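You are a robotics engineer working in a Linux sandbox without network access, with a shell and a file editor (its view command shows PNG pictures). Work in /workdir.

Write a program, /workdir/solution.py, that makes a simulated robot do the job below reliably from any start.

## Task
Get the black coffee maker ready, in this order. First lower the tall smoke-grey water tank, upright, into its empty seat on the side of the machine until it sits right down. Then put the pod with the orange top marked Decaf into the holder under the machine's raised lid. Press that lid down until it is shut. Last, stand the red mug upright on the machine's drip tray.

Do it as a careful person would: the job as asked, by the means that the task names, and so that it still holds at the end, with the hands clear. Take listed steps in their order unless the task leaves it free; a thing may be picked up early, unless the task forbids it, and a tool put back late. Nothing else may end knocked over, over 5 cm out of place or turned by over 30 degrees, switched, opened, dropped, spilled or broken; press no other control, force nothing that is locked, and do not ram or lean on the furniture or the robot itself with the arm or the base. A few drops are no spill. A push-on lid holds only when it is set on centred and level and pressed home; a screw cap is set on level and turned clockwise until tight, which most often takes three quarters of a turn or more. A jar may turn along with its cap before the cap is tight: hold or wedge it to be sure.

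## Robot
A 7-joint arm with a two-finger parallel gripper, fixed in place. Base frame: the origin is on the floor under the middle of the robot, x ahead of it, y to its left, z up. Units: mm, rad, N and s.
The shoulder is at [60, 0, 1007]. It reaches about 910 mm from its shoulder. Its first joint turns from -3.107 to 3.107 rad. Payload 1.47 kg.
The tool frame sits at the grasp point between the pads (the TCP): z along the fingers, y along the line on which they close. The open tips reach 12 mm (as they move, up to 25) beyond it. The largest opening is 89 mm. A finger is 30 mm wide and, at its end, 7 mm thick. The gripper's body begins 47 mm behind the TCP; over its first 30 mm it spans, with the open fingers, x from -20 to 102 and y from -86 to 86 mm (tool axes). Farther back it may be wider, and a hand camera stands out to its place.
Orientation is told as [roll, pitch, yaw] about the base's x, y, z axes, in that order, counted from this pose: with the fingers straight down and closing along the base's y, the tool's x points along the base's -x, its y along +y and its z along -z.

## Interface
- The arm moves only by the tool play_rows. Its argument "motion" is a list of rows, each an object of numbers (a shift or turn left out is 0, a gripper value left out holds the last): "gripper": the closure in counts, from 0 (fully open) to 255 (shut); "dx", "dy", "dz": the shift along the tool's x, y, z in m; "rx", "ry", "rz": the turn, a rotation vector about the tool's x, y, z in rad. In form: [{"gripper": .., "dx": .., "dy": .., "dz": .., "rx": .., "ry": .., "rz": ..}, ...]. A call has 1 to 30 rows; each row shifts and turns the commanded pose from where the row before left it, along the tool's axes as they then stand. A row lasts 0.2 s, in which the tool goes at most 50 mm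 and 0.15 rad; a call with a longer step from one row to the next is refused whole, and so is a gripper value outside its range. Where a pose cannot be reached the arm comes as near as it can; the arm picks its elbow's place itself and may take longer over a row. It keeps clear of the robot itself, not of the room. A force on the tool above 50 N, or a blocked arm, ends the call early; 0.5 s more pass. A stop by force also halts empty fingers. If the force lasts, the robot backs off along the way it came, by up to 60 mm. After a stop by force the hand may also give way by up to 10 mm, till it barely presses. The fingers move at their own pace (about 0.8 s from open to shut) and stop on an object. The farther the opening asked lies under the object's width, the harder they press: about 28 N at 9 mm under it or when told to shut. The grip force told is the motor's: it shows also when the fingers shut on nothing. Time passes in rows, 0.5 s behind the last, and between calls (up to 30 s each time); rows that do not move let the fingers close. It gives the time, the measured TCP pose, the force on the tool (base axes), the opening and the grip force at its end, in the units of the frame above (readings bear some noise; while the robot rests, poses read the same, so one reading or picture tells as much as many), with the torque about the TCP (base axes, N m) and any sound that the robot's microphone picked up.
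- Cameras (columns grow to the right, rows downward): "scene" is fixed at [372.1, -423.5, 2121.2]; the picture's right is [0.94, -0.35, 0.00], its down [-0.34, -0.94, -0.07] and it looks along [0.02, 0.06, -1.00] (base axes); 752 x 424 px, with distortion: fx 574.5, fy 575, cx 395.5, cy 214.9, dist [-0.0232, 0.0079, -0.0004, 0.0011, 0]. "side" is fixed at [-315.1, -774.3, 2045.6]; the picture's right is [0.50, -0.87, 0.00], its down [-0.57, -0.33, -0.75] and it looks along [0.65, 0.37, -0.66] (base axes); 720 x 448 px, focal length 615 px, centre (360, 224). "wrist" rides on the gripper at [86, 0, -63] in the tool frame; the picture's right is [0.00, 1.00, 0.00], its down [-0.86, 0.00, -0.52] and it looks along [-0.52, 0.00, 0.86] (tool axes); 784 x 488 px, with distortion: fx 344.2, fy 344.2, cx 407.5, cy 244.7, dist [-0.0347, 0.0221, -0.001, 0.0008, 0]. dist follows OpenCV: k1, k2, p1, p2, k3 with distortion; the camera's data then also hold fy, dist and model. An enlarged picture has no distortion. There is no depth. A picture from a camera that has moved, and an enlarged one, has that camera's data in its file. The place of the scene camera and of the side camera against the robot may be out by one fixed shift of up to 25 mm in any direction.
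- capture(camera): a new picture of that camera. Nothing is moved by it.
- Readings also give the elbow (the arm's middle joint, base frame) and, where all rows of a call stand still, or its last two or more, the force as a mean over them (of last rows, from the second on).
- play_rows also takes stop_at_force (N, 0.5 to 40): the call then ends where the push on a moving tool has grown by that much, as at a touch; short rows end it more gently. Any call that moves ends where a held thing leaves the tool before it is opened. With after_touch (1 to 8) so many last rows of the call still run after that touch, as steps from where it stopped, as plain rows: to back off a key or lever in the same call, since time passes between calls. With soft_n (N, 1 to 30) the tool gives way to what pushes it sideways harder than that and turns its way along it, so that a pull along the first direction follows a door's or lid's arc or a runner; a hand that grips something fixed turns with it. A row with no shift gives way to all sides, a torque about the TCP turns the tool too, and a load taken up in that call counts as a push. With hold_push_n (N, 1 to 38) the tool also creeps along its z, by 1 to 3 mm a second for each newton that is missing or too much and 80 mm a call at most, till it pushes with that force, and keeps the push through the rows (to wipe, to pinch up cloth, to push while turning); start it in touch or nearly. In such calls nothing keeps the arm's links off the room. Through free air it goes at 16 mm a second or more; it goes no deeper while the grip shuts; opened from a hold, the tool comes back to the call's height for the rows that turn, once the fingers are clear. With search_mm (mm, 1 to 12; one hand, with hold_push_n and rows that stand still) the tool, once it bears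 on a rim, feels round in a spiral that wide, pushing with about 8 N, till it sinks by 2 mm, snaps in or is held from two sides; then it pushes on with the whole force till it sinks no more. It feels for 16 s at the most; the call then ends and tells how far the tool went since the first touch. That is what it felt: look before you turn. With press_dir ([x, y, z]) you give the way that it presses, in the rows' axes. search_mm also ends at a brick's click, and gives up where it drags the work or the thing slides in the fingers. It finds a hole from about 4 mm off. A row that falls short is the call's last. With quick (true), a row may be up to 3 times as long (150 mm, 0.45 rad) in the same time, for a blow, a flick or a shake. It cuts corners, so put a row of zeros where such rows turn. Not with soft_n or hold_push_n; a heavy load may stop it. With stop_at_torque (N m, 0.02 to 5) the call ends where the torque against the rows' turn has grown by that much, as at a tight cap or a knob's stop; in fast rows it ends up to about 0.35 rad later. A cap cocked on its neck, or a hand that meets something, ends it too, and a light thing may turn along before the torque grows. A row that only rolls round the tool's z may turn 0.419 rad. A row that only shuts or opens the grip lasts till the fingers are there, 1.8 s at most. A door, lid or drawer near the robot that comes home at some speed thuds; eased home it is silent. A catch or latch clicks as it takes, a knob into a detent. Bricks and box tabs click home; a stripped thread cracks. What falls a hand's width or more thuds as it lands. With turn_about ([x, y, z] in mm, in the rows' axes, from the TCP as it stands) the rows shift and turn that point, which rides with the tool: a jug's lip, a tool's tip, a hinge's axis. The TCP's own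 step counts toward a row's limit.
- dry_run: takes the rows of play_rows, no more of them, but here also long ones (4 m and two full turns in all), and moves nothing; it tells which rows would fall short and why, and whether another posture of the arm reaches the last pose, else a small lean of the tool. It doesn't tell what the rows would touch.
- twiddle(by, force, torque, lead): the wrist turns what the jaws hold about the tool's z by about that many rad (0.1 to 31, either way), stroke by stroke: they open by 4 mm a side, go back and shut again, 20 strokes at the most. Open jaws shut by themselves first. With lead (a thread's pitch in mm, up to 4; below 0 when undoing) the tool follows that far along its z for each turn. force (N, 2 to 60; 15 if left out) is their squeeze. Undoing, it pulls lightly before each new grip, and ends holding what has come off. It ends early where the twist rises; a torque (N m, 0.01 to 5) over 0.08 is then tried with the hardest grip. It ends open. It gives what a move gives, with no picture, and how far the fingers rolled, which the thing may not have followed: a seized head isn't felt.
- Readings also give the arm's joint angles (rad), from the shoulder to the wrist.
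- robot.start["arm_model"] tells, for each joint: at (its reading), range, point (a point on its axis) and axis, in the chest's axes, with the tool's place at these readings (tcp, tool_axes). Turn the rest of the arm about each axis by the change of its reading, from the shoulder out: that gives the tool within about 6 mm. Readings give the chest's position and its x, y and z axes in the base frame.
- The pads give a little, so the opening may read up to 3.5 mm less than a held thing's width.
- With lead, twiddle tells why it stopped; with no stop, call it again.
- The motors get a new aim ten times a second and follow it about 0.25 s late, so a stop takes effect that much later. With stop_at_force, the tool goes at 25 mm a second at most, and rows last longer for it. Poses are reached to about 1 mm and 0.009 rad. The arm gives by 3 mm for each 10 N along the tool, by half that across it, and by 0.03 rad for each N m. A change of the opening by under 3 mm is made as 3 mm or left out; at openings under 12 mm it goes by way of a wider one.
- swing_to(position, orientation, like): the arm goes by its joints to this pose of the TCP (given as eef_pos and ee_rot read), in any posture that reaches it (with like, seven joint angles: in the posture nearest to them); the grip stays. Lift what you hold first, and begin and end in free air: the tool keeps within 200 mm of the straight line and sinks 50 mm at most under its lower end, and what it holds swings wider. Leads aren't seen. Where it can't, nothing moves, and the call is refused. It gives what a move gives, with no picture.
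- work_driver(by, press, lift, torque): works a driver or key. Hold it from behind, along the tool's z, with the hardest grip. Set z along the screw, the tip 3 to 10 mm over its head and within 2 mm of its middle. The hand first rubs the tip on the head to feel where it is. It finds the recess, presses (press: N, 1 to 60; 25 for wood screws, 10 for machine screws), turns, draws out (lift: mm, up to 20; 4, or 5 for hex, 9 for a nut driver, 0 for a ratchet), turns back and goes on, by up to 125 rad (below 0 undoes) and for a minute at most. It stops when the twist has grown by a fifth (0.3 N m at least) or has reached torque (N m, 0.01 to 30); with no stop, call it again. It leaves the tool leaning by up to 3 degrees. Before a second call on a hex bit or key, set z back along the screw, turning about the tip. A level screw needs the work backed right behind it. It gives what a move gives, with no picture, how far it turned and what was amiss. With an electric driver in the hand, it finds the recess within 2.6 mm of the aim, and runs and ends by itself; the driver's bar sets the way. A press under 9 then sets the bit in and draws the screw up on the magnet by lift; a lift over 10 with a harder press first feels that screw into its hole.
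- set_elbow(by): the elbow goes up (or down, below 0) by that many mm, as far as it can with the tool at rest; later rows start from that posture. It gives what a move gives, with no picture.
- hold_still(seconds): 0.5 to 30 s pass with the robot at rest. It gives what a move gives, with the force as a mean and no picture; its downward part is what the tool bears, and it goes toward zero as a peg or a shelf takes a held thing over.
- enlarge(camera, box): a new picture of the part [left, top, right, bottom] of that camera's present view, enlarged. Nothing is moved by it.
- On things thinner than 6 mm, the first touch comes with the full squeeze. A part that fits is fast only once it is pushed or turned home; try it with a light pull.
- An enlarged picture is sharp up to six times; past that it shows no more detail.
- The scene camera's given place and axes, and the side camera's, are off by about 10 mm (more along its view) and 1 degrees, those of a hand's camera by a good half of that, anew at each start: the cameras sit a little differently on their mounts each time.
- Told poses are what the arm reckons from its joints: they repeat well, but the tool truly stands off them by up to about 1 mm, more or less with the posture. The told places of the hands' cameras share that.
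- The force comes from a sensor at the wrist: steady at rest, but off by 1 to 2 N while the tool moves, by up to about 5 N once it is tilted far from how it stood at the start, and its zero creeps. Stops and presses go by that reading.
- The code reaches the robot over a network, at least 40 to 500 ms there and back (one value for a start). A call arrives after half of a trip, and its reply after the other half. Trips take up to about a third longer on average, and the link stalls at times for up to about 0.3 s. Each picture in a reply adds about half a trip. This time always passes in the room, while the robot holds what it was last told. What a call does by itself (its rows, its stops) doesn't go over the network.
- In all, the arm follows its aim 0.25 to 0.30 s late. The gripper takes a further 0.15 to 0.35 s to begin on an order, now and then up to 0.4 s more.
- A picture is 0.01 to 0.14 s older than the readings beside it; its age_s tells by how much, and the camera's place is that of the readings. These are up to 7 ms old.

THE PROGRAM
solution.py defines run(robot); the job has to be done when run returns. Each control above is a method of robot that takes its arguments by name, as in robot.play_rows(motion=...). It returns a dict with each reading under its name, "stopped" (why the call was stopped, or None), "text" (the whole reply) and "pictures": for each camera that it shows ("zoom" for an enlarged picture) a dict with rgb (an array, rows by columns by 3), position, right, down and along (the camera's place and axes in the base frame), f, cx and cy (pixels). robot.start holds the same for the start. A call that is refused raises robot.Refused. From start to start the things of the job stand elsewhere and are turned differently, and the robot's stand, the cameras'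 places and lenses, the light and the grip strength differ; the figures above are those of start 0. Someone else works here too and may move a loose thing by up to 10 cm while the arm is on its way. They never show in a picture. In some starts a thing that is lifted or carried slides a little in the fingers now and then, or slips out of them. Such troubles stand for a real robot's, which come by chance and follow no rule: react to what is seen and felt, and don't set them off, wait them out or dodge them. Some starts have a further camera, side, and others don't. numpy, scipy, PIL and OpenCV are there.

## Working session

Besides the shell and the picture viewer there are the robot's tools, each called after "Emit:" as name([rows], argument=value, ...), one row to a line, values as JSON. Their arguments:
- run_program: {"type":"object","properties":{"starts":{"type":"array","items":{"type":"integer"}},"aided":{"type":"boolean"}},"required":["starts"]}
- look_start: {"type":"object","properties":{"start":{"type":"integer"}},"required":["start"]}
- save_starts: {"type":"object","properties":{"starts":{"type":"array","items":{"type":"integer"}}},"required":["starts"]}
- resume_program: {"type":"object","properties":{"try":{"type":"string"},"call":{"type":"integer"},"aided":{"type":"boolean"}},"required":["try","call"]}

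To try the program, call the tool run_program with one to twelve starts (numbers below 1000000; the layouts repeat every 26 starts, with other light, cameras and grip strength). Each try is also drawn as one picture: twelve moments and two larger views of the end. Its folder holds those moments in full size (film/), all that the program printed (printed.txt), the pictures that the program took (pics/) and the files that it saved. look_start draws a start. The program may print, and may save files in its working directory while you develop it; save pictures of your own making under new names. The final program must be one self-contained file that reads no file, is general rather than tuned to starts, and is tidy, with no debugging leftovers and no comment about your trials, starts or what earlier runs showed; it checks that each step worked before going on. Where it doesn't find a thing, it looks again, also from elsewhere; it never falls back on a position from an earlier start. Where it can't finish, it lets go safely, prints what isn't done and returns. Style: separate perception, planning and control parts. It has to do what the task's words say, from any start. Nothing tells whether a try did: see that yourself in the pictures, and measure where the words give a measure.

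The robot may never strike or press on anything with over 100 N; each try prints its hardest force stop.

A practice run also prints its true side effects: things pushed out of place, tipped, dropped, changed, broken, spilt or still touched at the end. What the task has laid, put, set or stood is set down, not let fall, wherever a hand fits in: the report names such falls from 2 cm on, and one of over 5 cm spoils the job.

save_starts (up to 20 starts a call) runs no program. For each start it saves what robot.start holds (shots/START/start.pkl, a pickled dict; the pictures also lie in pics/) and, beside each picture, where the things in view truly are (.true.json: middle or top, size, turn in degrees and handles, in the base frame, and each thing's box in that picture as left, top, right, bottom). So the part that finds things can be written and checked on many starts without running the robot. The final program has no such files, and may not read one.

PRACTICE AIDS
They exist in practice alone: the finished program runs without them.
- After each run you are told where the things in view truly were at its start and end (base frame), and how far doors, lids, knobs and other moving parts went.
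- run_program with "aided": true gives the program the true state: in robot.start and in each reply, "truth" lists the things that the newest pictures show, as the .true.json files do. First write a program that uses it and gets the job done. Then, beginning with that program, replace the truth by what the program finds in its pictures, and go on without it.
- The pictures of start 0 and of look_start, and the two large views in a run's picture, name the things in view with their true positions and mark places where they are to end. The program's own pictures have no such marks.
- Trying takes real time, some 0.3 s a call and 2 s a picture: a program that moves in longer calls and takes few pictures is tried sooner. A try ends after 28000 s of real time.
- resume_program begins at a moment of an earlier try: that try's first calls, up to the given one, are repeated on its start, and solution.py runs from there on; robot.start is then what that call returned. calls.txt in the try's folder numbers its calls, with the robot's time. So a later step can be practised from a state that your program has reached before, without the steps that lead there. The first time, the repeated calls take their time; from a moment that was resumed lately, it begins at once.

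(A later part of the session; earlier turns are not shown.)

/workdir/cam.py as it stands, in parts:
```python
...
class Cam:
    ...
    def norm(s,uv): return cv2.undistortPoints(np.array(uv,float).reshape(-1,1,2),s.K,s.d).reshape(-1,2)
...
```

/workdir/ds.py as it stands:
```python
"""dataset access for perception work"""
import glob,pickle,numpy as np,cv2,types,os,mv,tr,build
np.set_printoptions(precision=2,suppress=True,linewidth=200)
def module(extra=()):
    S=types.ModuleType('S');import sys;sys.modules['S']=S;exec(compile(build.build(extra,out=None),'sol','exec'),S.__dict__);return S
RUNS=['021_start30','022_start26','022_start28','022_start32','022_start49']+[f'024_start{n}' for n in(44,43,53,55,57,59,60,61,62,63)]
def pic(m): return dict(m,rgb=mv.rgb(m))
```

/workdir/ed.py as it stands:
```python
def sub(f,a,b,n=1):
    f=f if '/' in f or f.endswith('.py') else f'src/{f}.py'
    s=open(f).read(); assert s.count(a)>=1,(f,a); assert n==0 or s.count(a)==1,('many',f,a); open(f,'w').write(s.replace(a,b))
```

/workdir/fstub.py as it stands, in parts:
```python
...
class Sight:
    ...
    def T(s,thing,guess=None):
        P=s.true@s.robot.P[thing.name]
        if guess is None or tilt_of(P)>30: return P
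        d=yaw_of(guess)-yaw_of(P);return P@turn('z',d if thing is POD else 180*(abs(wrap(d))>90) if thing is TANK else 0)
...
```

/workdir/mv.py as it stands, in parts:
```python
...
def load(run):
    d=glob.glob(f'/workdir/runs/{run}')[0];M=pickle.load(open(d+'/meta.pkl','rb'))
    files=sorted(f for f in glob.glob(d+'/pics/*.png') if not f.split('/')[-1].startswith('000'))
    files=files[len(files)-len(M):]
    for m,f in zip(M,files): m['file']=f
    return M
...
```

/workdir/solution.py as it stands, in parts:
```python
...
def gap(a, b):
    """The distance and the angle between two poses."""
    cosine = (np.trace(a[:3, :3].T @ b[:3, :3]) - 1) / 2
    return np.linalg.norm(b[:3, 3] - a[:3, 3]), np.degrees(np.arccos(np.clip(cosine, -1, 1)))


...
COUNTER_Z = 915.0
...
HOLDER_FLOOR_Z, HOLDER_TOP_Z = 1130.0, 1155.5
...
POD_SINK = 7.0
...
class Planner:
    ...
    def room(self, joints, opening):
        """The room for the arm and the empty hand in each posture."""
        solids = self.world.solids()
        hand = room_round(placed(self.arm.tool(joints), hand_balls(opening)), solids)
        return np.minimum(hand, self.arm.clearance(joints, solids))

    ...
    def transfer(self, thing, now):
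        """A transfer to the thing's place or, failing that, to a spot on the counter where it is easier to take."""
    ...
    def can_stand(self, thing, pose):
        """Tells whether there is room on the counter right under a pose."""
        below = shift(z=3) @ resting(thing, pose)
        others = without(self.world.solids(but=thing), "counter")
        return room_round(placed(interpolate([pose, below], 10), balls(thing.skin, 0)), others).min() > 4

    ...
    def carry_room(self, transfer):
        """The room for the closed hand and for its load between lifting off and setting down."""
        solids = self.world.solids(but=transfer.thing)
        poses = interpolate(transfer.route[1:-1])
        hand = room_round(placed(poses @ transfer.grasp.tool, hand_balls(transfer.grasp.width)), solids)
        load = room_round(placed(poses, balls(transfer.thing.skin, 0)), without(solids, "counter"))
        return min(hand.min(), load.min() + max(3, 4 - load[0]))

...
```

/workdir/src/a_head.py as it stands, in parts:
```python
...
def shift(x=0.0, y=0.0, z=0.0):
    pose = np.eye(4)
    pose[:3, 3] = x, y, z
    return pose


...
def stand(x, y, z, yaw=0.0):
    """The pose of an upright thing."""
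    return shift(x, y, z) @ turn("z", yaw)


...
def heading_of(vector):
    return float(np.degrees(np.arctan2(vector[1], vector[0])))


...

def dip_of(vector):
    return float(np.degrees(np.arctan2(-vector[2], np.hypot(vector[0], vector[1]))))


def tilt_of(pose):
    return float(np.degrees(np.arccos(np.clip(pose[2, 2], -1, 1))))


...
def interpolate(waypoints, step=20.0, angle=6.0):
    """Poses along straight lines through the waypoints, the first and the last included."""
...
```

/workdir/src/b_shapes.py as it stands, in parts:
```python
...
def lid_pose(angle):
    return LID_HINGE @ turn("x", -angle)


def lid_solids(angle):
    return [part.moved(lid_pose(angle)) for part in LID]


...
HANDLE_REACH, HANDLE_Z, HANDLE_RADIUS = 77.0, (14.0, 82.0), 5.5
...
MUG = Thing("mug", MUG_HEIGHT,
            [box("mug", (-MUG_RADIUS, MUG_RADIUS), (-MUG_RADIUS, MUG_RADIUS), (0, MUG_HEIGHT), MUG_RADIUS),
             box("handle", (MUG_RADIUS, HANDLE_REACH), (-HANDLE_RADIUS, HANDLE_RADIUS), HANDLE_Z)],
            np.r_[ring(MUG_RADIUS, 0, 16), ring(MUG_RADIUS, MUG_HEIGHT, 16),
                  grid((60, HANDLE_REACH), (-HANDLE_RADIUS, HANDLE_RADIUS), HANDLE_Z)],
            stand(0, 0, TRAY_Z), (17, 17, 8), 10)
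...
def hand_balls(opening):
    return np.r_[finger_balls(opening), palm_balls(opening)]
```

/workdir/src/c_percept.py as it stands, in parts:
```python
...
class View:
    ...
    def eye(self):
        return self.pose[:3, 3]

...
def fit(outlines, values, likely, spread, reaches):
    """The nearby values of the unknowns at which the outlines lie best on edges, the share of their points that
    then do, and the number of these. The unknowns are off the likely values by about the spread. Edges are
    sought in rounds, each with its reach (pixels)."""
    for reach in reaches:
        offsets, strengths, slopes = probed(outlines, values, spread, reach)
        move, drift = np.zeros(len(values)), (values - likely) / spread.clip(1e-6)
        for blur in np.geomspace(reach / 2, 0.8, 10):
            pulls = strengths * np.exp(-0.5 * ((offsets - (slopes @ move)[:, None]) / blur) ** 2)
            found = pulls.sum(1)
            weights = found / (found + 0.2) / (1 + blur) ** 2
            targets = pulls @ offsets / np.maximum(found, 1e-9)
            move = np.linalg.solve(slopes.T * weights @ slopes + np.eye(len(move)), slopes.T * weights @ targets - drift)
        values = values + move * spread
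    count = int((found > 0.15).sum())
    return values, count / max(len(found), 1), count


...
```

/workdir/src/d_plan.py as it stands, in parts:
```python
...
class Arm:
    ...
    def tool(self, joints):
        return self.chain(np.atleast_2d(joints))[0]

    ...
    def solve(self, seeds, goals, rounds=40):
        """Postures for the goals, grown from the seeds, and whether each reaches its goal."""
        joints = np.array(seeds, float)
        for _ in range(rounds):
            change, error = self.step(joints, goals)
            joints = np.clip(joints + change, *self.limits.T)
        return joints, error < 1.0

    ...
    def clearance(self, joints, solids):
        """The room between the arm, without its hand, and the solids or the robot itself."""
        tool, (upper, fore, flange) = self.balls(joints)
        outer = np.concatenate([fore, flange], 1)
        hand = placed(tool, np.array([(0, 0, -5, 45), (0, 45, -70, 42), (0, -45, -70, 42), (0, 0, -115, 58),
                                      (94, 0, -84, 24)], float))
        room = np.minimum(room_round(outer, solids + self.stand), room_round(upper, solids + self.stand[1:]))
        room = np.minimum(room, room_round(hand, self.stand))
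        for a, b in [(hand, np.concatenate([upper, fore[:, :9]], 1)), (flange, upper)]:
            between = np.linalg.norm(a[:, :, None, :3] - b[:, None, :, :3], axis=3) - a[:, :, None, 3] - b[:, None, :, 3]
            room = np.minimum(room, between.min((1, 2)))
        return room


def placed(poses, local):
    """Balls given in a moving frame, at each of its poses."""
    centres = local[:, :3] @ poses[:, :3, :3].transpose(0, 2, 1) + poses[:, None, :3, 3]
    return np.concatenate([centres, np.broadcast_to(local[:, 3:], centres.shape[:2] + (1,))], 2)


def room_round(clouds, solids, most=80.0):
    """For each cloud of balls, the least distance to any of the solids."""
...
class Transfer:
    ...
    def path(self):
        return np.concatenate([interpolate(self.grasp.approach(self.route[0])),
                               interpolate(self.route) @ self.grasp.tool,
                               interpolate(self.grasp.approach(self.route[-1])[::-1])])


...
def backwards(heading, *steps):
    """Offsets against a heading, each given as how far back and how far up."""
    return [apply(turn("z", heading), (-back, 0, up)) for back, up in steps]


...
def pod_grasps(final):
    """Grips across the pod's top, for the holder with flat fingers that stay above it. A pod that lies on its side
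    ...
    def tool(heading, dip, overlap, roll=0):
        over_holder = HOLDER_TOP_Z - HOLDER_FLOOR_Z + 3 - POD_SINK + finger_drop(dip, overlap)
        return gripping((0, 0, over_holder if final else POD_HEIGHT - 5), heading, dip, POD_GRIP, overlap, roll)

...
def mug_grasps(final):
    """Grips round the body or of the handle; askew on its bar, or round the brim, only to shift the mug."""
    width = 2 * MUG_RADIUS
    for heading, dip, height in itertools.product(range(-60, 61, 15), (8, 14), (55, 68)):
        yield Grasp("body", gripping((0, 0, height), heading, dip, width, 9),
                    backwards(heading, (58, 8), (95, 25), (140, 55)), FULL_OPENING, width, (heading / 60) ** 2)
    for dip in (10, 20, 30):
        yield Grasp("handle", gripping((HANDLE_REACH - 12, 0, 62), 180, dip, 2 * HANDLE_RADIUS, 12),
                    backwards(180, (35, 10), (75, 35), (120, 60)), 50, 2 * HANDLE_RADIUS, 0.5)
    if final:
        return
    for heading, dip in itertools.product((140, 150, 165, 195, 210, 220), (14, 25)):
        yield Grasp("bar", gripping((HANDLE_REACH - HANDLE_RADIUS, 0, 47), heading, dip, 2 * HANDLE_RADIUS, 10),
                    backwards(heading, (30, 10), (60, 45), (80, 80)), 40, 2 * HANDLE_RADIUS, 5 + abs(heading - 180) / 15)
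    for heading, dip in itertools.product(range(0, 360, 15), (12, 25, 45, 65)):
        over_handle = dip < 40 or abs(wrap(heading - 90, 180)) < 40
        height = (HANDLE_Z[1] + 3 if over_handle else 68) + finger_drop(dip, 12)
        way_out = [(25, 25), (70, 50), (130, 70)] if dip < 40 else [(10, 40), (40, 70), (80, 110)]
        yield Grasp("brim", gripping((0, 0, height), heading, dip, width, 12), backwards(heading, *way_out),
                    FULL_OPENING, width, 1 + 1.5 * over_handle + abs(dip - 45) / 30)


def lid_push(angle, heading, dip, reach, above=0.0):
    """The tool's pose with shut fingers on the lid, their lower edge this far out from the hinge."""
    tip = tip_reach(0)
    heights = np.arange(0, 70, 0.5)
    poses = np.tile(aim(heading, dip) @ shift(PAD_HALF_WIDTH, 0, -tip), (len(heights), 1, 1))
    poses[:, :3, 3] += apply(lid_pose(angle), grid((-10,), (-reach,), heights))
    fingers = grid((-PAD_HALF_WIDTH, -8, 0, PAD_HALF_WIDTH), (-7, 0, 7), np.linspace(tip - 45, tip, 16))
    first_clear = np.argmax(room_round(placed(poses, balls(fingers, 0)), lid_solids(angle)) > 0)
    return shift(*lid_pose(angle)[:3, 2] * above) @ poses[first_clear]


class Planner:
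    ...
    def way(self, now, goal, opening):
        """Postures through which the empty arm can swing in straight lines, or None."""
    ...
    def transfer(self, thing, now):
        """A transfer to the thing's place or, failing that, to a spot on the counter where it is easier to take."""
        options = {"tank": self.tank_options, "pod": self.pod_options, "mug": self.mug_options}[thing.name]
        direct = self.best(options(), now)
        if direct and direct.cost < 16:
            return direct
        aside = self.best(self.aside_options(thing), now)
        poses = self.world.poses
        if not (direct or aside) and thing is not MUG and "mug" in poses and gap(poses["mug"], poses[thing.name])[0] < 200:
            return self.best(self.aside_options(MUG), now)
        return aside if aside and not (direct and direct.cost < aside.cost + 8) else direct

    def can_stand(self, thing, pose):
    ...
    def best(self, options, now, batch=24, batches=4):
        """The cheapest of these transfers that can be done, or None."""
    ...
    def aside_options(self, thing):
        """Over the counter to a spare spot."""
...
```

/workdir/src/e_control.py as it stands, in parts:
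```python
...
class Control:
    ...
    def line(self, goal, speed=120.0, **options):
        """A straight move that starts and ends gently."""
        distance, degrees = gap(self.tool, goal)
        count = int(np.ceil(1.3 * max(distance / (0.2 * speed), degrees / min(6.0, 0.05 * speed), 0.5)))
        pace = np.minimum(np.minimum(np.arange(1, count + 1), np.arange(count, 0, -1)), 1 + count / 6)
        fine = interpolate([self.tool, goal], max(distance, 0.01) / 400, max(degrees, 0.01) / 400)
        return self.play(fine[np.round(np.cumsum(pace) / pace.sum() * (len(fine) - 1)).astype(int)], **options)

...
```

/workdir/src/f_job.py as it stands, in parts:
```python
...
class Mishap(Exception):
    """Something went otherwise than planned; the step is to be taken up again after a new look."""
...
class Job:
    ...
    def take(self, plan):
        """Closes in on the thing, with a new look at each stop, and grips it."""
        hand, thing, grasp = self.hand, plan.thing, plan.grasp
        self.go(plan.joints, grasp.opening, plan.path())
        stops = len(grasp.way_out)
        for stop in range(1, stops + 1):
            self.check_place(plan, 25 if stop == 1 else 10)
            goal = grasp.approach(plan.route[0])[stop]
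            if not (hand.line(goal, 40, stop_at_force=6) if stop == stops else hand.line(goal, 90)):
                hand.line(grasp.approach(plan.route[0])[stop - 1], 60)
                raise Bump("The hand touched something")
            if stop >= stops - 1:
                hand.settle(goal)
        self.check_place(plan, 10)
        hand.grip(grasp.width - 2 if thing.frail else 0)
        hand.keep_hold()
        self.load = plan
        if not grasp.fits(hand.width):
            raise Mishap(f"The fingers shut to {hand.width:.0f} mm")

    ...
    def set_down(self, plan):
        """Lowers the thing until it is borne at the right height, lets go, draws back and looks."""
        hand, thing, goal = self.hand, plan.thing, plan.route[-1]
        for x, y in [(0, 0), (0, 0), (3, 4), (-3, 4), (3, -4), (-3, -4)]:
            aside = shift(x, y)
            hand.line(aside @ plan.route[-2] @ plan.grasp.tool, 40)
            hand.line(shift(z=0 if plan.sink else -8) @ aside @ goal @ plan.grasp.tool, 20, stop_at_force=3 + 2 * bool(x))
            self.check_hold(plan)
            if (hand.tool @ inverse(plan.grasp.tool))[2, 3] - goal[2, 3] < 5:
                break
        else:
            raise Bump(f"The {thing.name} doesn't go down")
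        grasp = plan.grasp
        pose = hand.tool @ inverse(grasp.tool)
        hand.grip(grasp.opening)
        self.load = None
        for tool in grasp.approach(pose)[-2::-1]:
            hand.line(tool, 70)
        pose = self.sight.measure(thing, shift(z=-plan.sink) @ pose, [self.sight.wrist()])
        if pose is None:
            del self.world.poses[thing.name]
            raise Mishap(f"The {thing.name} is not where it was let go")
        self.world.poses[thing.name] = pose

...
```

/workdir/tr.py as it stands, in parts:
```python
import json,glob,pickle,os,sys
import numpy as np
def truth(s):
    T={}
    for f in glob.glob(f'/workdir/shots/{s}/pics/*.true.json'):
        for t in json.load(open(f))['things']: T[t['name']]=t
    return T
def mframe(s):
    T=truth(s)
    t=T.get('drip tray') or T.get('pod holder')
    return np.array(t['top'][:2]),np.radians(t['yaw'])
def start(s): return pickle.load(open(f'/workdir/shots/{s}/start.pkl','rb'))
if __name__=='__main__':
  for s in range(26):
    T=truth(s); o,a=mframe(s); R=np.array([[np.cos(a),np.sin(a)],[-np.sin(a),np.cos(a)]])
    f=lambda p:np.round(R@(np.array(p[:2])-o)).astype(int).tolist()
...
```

```bash
cd /workdir && cp -r src src_bak5 && cat > r3.py <<'E'
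import ds,mv,numpy as np,glob,sys,os
np.set_printoptions(precision=1,suppress=True,linewidth=200)
S=ds.module()
for d in sorted(glob.glob('runs/'+sys.argv[1])):
    M=mv.load(os.path.basename(d))
    k=[i for i,m in enumerate(M) if 'pod' in m['W'] and m['W']['pod'][2,3]>1100]
    if not k: continue
    i=k[0];m=M[i-2];T=m['base']@m['tool']
    print(d[5:],'after release',M[i]['W']['pod'][:3,3],'tilt',round(S.tilt_of(M[i]['W']['pod']),1),'| tool at release',T[:3,3],'h',round(S.heading_of(T[:,2])),'d',round(S.dip_of(T[:,2])),m['tag'],m['w'])
E
python3 r3.py '035*'; python3 r3.py '030*' | head -6; cat q4.py
```

```text
035_start121 after release [   0.6    0.4 1129.7] tilt 0.9 | tool at release [  -0.2   -8.9 1182.2] h 90 d 21 in_hand 46.4
035_start122 after release [  -0.5    0.7 1128. ] tilt 1.1 | tool at release [  -0.7   -8.  1181.9] h 90 d 21 in_hand 45.2
035_start123 after release [   0.     0.6 1129.8] tilt 1.0 | tool at release [   0.4   -8.2 1184.1] h 90 d 21 in_hand 46.5
035_start124 after release [   0.3    1.8 1130.1] tilt 0.7 | tool at release [  -0.4   -7.1 1182.3] h 90 d 21 in_hand 46.3
035_start125 after release [   0.7   -0.2 1126.8] tilt 1.5 | tool at release [   0.4   -8.3 1183. ] h 90 d 22 in_hand 45.8
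035_start126 after release [  -0.1    5.3 1131.5] tilt 0.5 | tool at release [  -0.4   -6.7 1181. ] h 90 d 22 in_hand 44.4
035_start127 after release [   0.2    5.2 1127.4] tilt 1.4 | tool at release [   0.9   -7.7 1183. ] h 90 d 21 in_hand 45.6
035_start128 after release [   2.4    3.5 1129.8] tilt 0.6 | tool at release [   0.8   -8.2 1181.7] h 90 d 21 in_hand 44.4
035_start129 after release [   1.1    1.9 1128. ] tilt 1.2 | tool at release [   0.1   -6.7 1179.9] h 90 d 19 in_hand 46.0
035_start130 after release [  -0.8    3.2 1127.9] tilt 1.7 | tool at release [  -0.7   -7.5 1182.2] h 89 d 21 in_hand 46.4
035_start131 after release [  -1.1    1.3 1127.6] tilt 1.1 | tool at release [  -0.8   -7.6 1180.1] h 90 d 21 in_hand 45.2
035_start132 after release [   1.     1.7 1127.7] tilt 1.4 | tool at release [   0.5   -8.4 1182. ] h 91 d 21 in_hand 46.4
030_start104 after release [  -0.4    1.6 1128.5] tilt 0.3 | tool at release [  -0.3  -12.4 1181.8] h 90 d 18 in_hand 46.8
030_start105 after release [  -0.1   -0.8 1129.4] tilt 0.3 | tool at release [  -0.6  -11.8 1181. ] h 90 d 18 in_hand 45.3
030_start106 after release [  -0.4    2.1 1129.7] tilt 0.6 | tool at release [   0.5  -11.5 1180.3] h 90 d 18 in_hand 46.8
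030_start107 after release [   0.6   -0.1 1126.6] tilt 1.0 | tool at release [  -0.6  -12.  1180.6] h 90 d 18 in_hand 45.2
030_start108 after release [  -0.6   -1.  1126.7] tilt 1.1 | tool at release [  -0.1  -13.6 1179.6] h 90 d 18 in_hand 46.7
030_start109 after release [   0.1    0.1 1127.3] tilt 1.1 | tool at release [   0.   -12.8 1180.3] h 90 d 18 in_hand 44.8
import ds,numpy as np,fake
S=ds.module(['fstub.py'])
f=fake.Fake(S,1);w=S.World(dict(tank=S.SEAT),61.9);pl=S.Planner(f.marm,w)
for g in S.pod_grasps(True):
    if abs(S.heading_of(g.tool[:,2])-(90 if g.kind=='top' else -90))<1:
        out=[]
        for h in (90,75,60):
            yaw=h-S.heading_of(g.tool[:,2]);R=[S.stand(*S.backwards(h,(105,S.HOLDER_TOP_Z+9))[0],yaw),S.stand(0,-4,S.HOLDER_TOP_Z+9,yaw),S.stand(0,0,S.HOLDER_FLOOR_Z+7,yaw)]
            P=S.interpolate(R,4)@g.tool
            out.append((round(S.room_round(S.placed(P,S.hand_balls(45)),S.lid_solids(61.9)).min(),1),round(S.room_round(S.placed(P,S.palm_balls(68)),S.MACHINE).min(),1)))
        print(g.kind,round(S.dip_of(g.tool[:,2])),'lid/head',[tuple(map(float,o)) for o in out],'counter',round(pl.hand_room(S.POD,g,S.stand(100,-100,915,90-S.heading_of(g.tool[:,2]))),1))
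```

```bash
cd /workdir && cat > q6.py <<'E'
import ds,numpy as np,fake
S=ds.module(['fstub.py'])
for lid in (58,61.9):
  for g in S.pod_grasps(True):
    if abs(S.heading_of(g.tool[:,2])-(90 if g.kind=='top' else -90))<1:
        out=[]
        for h in (90,74):
          for dz in (0,4,7,10):
            yaw=h-S.heading_of(g.tool[:,2]);R=[S.stand(*S.backwards(h,(105,S.HOLDER_TOP_Z+9))[0],yaw),S.stand(0,-4,S.HOLDER_TOP_Z+9,yaw),S.stand(0,-2,S.HOLDER_FLOOR_Z+7,yaw)]
            P=S.shift(z=dz)@S.interpolate(R,4)@g.tool
            out.append(float(round(S.room_round(S.placed(P,S.hand_balls(45)),S.lid_solids(lid)).min(),1)))
        print(lid,g.kind,round(S.dip_of(g.tool[:,2])),out)
E
python3 q6.py
```

```text
58 top 15 [6.2, 4.1, 2.5, 0.9, -0.1, -2.2, -3.8, -5.4]
58 top 18 [5.9, 3.8, 2.2, 0.6, -0.3, -2.5, -4.0, -5.6]
58 top 21 [5.8, 3.7, 2.1, 0.5, -0.5, -2.6, -4.2, -5.8]
58 side 12 [10.6, 8.5, 6.9, 5.3, 4.2, 2.1, 0.5, -1.1]
58 side 18 [10.0, 7.8, 6.3, 4.7, 3.5, 1.4, -0.2, -1.8]
61.9 top 15 [8.8, 6.9, 5.5, 4.1, 2.3, 0.4, -1.0, -2.4]
61.9 top 18 [8.5, 6.6, 5.2, 3.8, 2.0, 0.1, -1.3, -2.7]
61.9 top 21 [8.3, 6.4, 5.0, 3.6, 1.8, -0.1, -1.5, -2.9]
61.9 side 12 [13.5, 11.6, 10.2, 8.8, 6.8, 4.9, 3.5, 2.1]
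61.9 side 18 [12.7, 10.8, 9.4, 8.0, 6.0, 4.2, 2.8, 1.3]
```

```bash
cd /workdir && cat > r4.py <<'E'
import ds,mv,numpy as np,glob,sys,os
np.set_printoptions(precision=0,suppress=True,linewidth=200)
n=0
for d in sorted(glob.glob('runs/02[7-9]*')+glob.glob('runs/03*')):
    try: M=mv.load(os.path.basename(d))
    except Exception: continue
    n+=1
    first=[i for i,m in enumerate(M) if m['tag']=='check_place']
    if not first: continue
    for name in ('tank','pod','mug'):
        last=None
        for i in range(first[0],len(M)):
            P=M[i]['W'].get(name)
            if P is None: continue
            if last is not None and np.linalg.norm((P-last)[:3,3])>15 and M[i-1]['tag'] not in('set_down','check_place','in_hand') :
                pod=M[i]['W'].get('pod',np.eye(4))[2,3]
                if not any(m['tag'] in('check_place','in_hand') for m in M[max(i-4,0):i]): print(d[5:],name,i,M[i-1]['tag'],last[:3,3],P[:3,3],'pod z',round(pod))
            last=P
print(n)
E
python3 r4.py; grep -h -B1 "not where it was\|degrees off" runs/02[7-9]*/printed.txt runs/03[025]*/printed.txt | grep "^The" | sort | uniq -c
```

```text
030_start106 mug 49 look_at [ 118. -149.  915.] [  91. -134.  915.] pod z 1130
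030_start106 mug 62 update_from_above [  -2. -125.  915.] [  24. -140.  915.] pod z 1130
030_start106 mug 64 look_at [  24. -140.  915.] [  -2. -127.  915.] pod z 1130
44
      5 The mug is not where it was; looking again.
      1 The pod is not where it was let go; looking again.
      3 The pod is not where it was; looking again.
```

```bash
cd /workdir && grep -l "where it was let go" runs/*/printed.txt; cat $(grep -l "where it was let go" runs/*/printed.txt | tail -1) | cut -c1-140; cat > x.py <<'E'
from ed import sub
sub('d_plan','''    def hand_room(self, thing, grasp, pose):
''','''    def best_led_on(self, transfer, step):
        """Tells whether a thing that has slid by this step of its route is better led on than set down: if it can't
        stand there, or if its goal is nearer than the counter and the hand still has room."""
        pose, rest = transfer.route[step], replace(transfer, route=transfer.route[step - 1:])
        near = gap(pose, transfer.route[-1])[0] < pose[2, 3] - COUNTER_Z
        return not self.can_stand(transfer.thing, pose) or near and self.carry_room(rest) > 2

    def hand_room(self, thing, grasp, pose):
''')
sub('d_plan','stand(0, 0, HOLDER_FLOOR_Z + POD_SINK, yaw)]','stand(0, -2, HOLDER_FLOOR_Z + POD_SINK, yaw)]')
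sub('f_job','''        for before, pose in zip(plan.route, plan.route[1:-1]):
''','''        for step, (before, pose) in enumerate(zip(plan.route, plan.route[1:-1]), 1):
''')
sub('f_job','and self.planner.can_stand(plan.thing, pose):','and not self.planner.best_led_on(plan, step):')
E
PYTHONPATH=$PYTHONPATH:/workdir python3 x.py; python3 build.py; awk 'length>120{print FILENAME": "FNR": "length}' src/*.py; python3 - <<'E'
import re,ast,collections
s=open('/workdir/solution.py').read();t=ast.parse(s)
names=set()
for n in ast.walk(t):
    if isinstance(n,(ast.FunctionDef,ast.ClassDef)): names.add(n.name)
for n in t.body:
    if isinstance(n,ast.Assign):
        for x in ast.walk(n):
            if isinstance(x,ast.Name) and isinstance(x.ctx,ast.Store): names.add(x.id)
print([n for n in names if len(re.findall(r'\b'+n+r'\b',s))<2])
E
python3 -m pyflakes solution.py 2>&1 | head; cat build.py
```

```text
runs/029_start65/printed.txt
  t132.8 pic5 update pod error [ 10.3 -20.   20.2] yaw -6 tilt 81.5 true 82
base error [-0.3 -0.5] 0.21 t 132.8
pod:*side c8 h118 d74 [ 109.3 -108.   932.7]
  t149.2 pic8 check_place pod error [ 11.7 -17.7  19.4] yaw -6 tilt 81.5 true 82
  t152.2 pic9 check_place pod error [ 11.8 -17.9  19.2] yaw -5 tilt 81.5 true 82
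  t155.5 pic10 check_place pod error [ 11.  -17.9  19.3] yaw -7 tilt 81.5 true 82
  t158.7 pic11 in_hand pod error [ 11.5 -18.8  20.5] yaw -6 tilt 81.7 true 82
  t175.4 pic14 set_down pod None
The pod is not where it was let go; looking again.
pod:top c8 h90 d18 [  85.4 -135.6  915. ]
mug:body c6 h68 d8 [263.8 -47.8 915. ]
The coffee maker is ready.
src/c_percept.py: 240: 121
src/d_plan.py: 129: 121
src/d_plan.py: 287: 121
src/d_plan.py: 504: 123
src/f_job.py: 258: 122
['dip_of', '__getitem__']
python3.13: No module named pyflakes
import sys
parts=['a_head','b_shapes','c_percept','d_plan','e_control','f_job']
import os
def build(extra=(),skip=(),out='solution.py'):
    s=''.join(open(f'/workdir/src/{p}.py').read() for p in parts if p not in skip and os.path.exists(f'/workdir/src/{p}.py'))
    for e in extra: s+='\n\n'+open(e).read()
    if out: open('/workdir/'+out,'w').write(s)
    return s
if __name__=='__main__': build(sys.argv[1:])
```

```bash
cd /workdir && grep -n "\.kind\|above\b" src/*.py | cut -c1-140; cat > x.py <<'E'
from ed import sub
sub('a_head','''def dip_of(vector):
    return float(np.degrees(np.arctan2(-vector[2], np.hypot(vector[0], vector[1]))))


''','')
D='''def dip_of(vector): return float(np.degrees(np.arctan2(-vector[2], np.hypot(vector[0], vector[1]))))
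'''
for f in ('dev.py','fstub.py'):
    s=open(f).read();open(f,'w').write(D+s)
sub('c_percept','''            move = np.linalg.solve(slopes.T * weights @ slopes + np.eye(len(move)), slopes.T * weights @ targets - drift)
''','''            weighted = slopes.T * weights
            move = np.linalg.solve(weighted @ slopes + np.eye(len(move)), weighted @ targets - drift)
''')
sub('d_plan','''            between = np.linalg.norm(a[:, :, None, :3] - b[:, None, :, :3], axis=3) - a[:, :, None, 3] - b[:, None, :, 3]
            room = np.minimum(room, between.min((1, 2)))
''','''            a, b = a[:, :, None], b[:, None]
            between = np.linalg.norm(a[..., :3] - b[..., :3], axis=3) - a[..., 3] - b[..., 3]
            room = np.minimum(room, between.min((1, 2)))
''')
sub('d_plan','''                    backwards(heading, (30, 10), (60, 45), (80, 80)), 40, 2 * HANDLE_RADIUS, 5 + abs(heading - 180) / 15)
''','''                    backwards(heading, (30, 10), (60, 45), (80, 80)), 40, 2 * HANDLE_RADIUS,
                    5 + abs(heading - 180) / 15)
''')
sub('d_plan','''        poses = self.world.poses
        if not (direct or aside) and thing is not MUG and "mug" in poses and gap(poses["mug"], poses[thing.name])[0] < 200:
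            return self.best(self.aside_options(MUG), now)
''','''        poses = self.world.poses
        mug_in_the_way = thing is not MUG and "mug" in poses and gap(poses["mug"], poses[thing.name])[0] < 200
        if mug_in_the_way and not (direct or aside):
            return self.best(self.aside_options(MUG), now)
''')
sub('d_plan','''        """A transfer to the thing's place or, failing that, to a spot on the counter where it is easier to take."""''','''        """A transfer to the thing's place or, failing that, to a spot on the counter where it is easier to take.
        As a last resort the mug is moved out of its way."""''')
sub('f_job','''            hand.line(shift(z=0 if plan.sink else -8) @ aside @ goal @ plan.grasp.tool, 20, stop_at_force=3 + 2 * bool(x))
''','''            hand.line(aside @ lowest @ plan.grasp.tool, 20, stop_at_force=5 if x else 3)
''')
sub('f_job','''        hand, thing, goal = self.hand, plan.thing, plan.route[-1]
''','''        hand, thing, goal = self.hand, plan.thing, plan.route[-1]
        lowest = goal if plan.sink else shift(z=-8) @ goal
''')
sub('d_plan','def lid_push(angle, heading, dip, reach, above=0.0):','def lid_push(angle, heading, dip, reach):')
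sub('d_plan','    return shift(*lid_pose(angle)[:3, 2] * above) @ poses[first_clear]','    return poses[first_clear]')
sub('f_job','''            raise Mishap(f"The fingers shut to {hand.width:.0f} mm")''','''            raise Mishap(f"The {grasp.kind} grip on the {thing.name} shut to {hand.width:.0f} mm")''')
E
PYTHONPATH=$PYTHONPATH:/workdir python3 x.py; awk 'length>120{print FILENAME": "FNR": "length}' src/*.py; OMP_NUM_THREADS=1 python3 fake.py "[4,17,23]" 2>&1 | cut -c1-150 | tail -20; python3 build.py dev.py
```

```text
src/c_percept.py:454:    def above(self):
src/c_percept.py:573:    def update_from_above(self, things):
src/c_percept.py:575:        view = self.above()
src/d_plan.py:253:    """Grips across the pod's top, for the holder with flat fingers that stay above it. A pod that lies on its side
src/d_plan.py:296:def lid_push(angle, heading, dip, reach, above=0.0):
src/d_plan.py:304:    return shift(*lid_pose(angle)[:3, 2] * above) @ poses[first_clear]
src/f_job.py:109:        self.sight.update_from_above(THINGS)
src/f_job.py:139:        self.sight.update_from_above((thing,))
src/f_job.py:166:            self.sight.update_from_above([other for other in world.loose if other is not TANK])
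tank:wall c8 h90 d40
pod:top c7 h79 d21
mug:*bar c15 h3 d25
mug:handle c4 h45 d30
The coffee maker is ready.
4 (5.1, 'palm t50 body lid62 w22 [-150.  147. 1181.]') 118 188 swings 4
tank:wall c11 h-8 d40
pod:*top c5 h41 d65
pod:top c8 h90 d21
mug:*brim c5 h14 d45
mug:handle c5 h45 d30
The coffee maker is ready.
17 (5.1, 'palm t70 body lid62 w22 [-151.  147. 1181.]') 147 236 swings 9
tank:wall c9 h90 d40
pod:top c14 h39 d21
mug:*brim c12 h43 d12
mug:*brim c6 h90 d45
mug:handle c4 h60 d30
The coffee maker is ready.
23 (5.1, 'palm t44 body lid62 w22 [-150.  147. 1181.]') 134 209 swings 4
```

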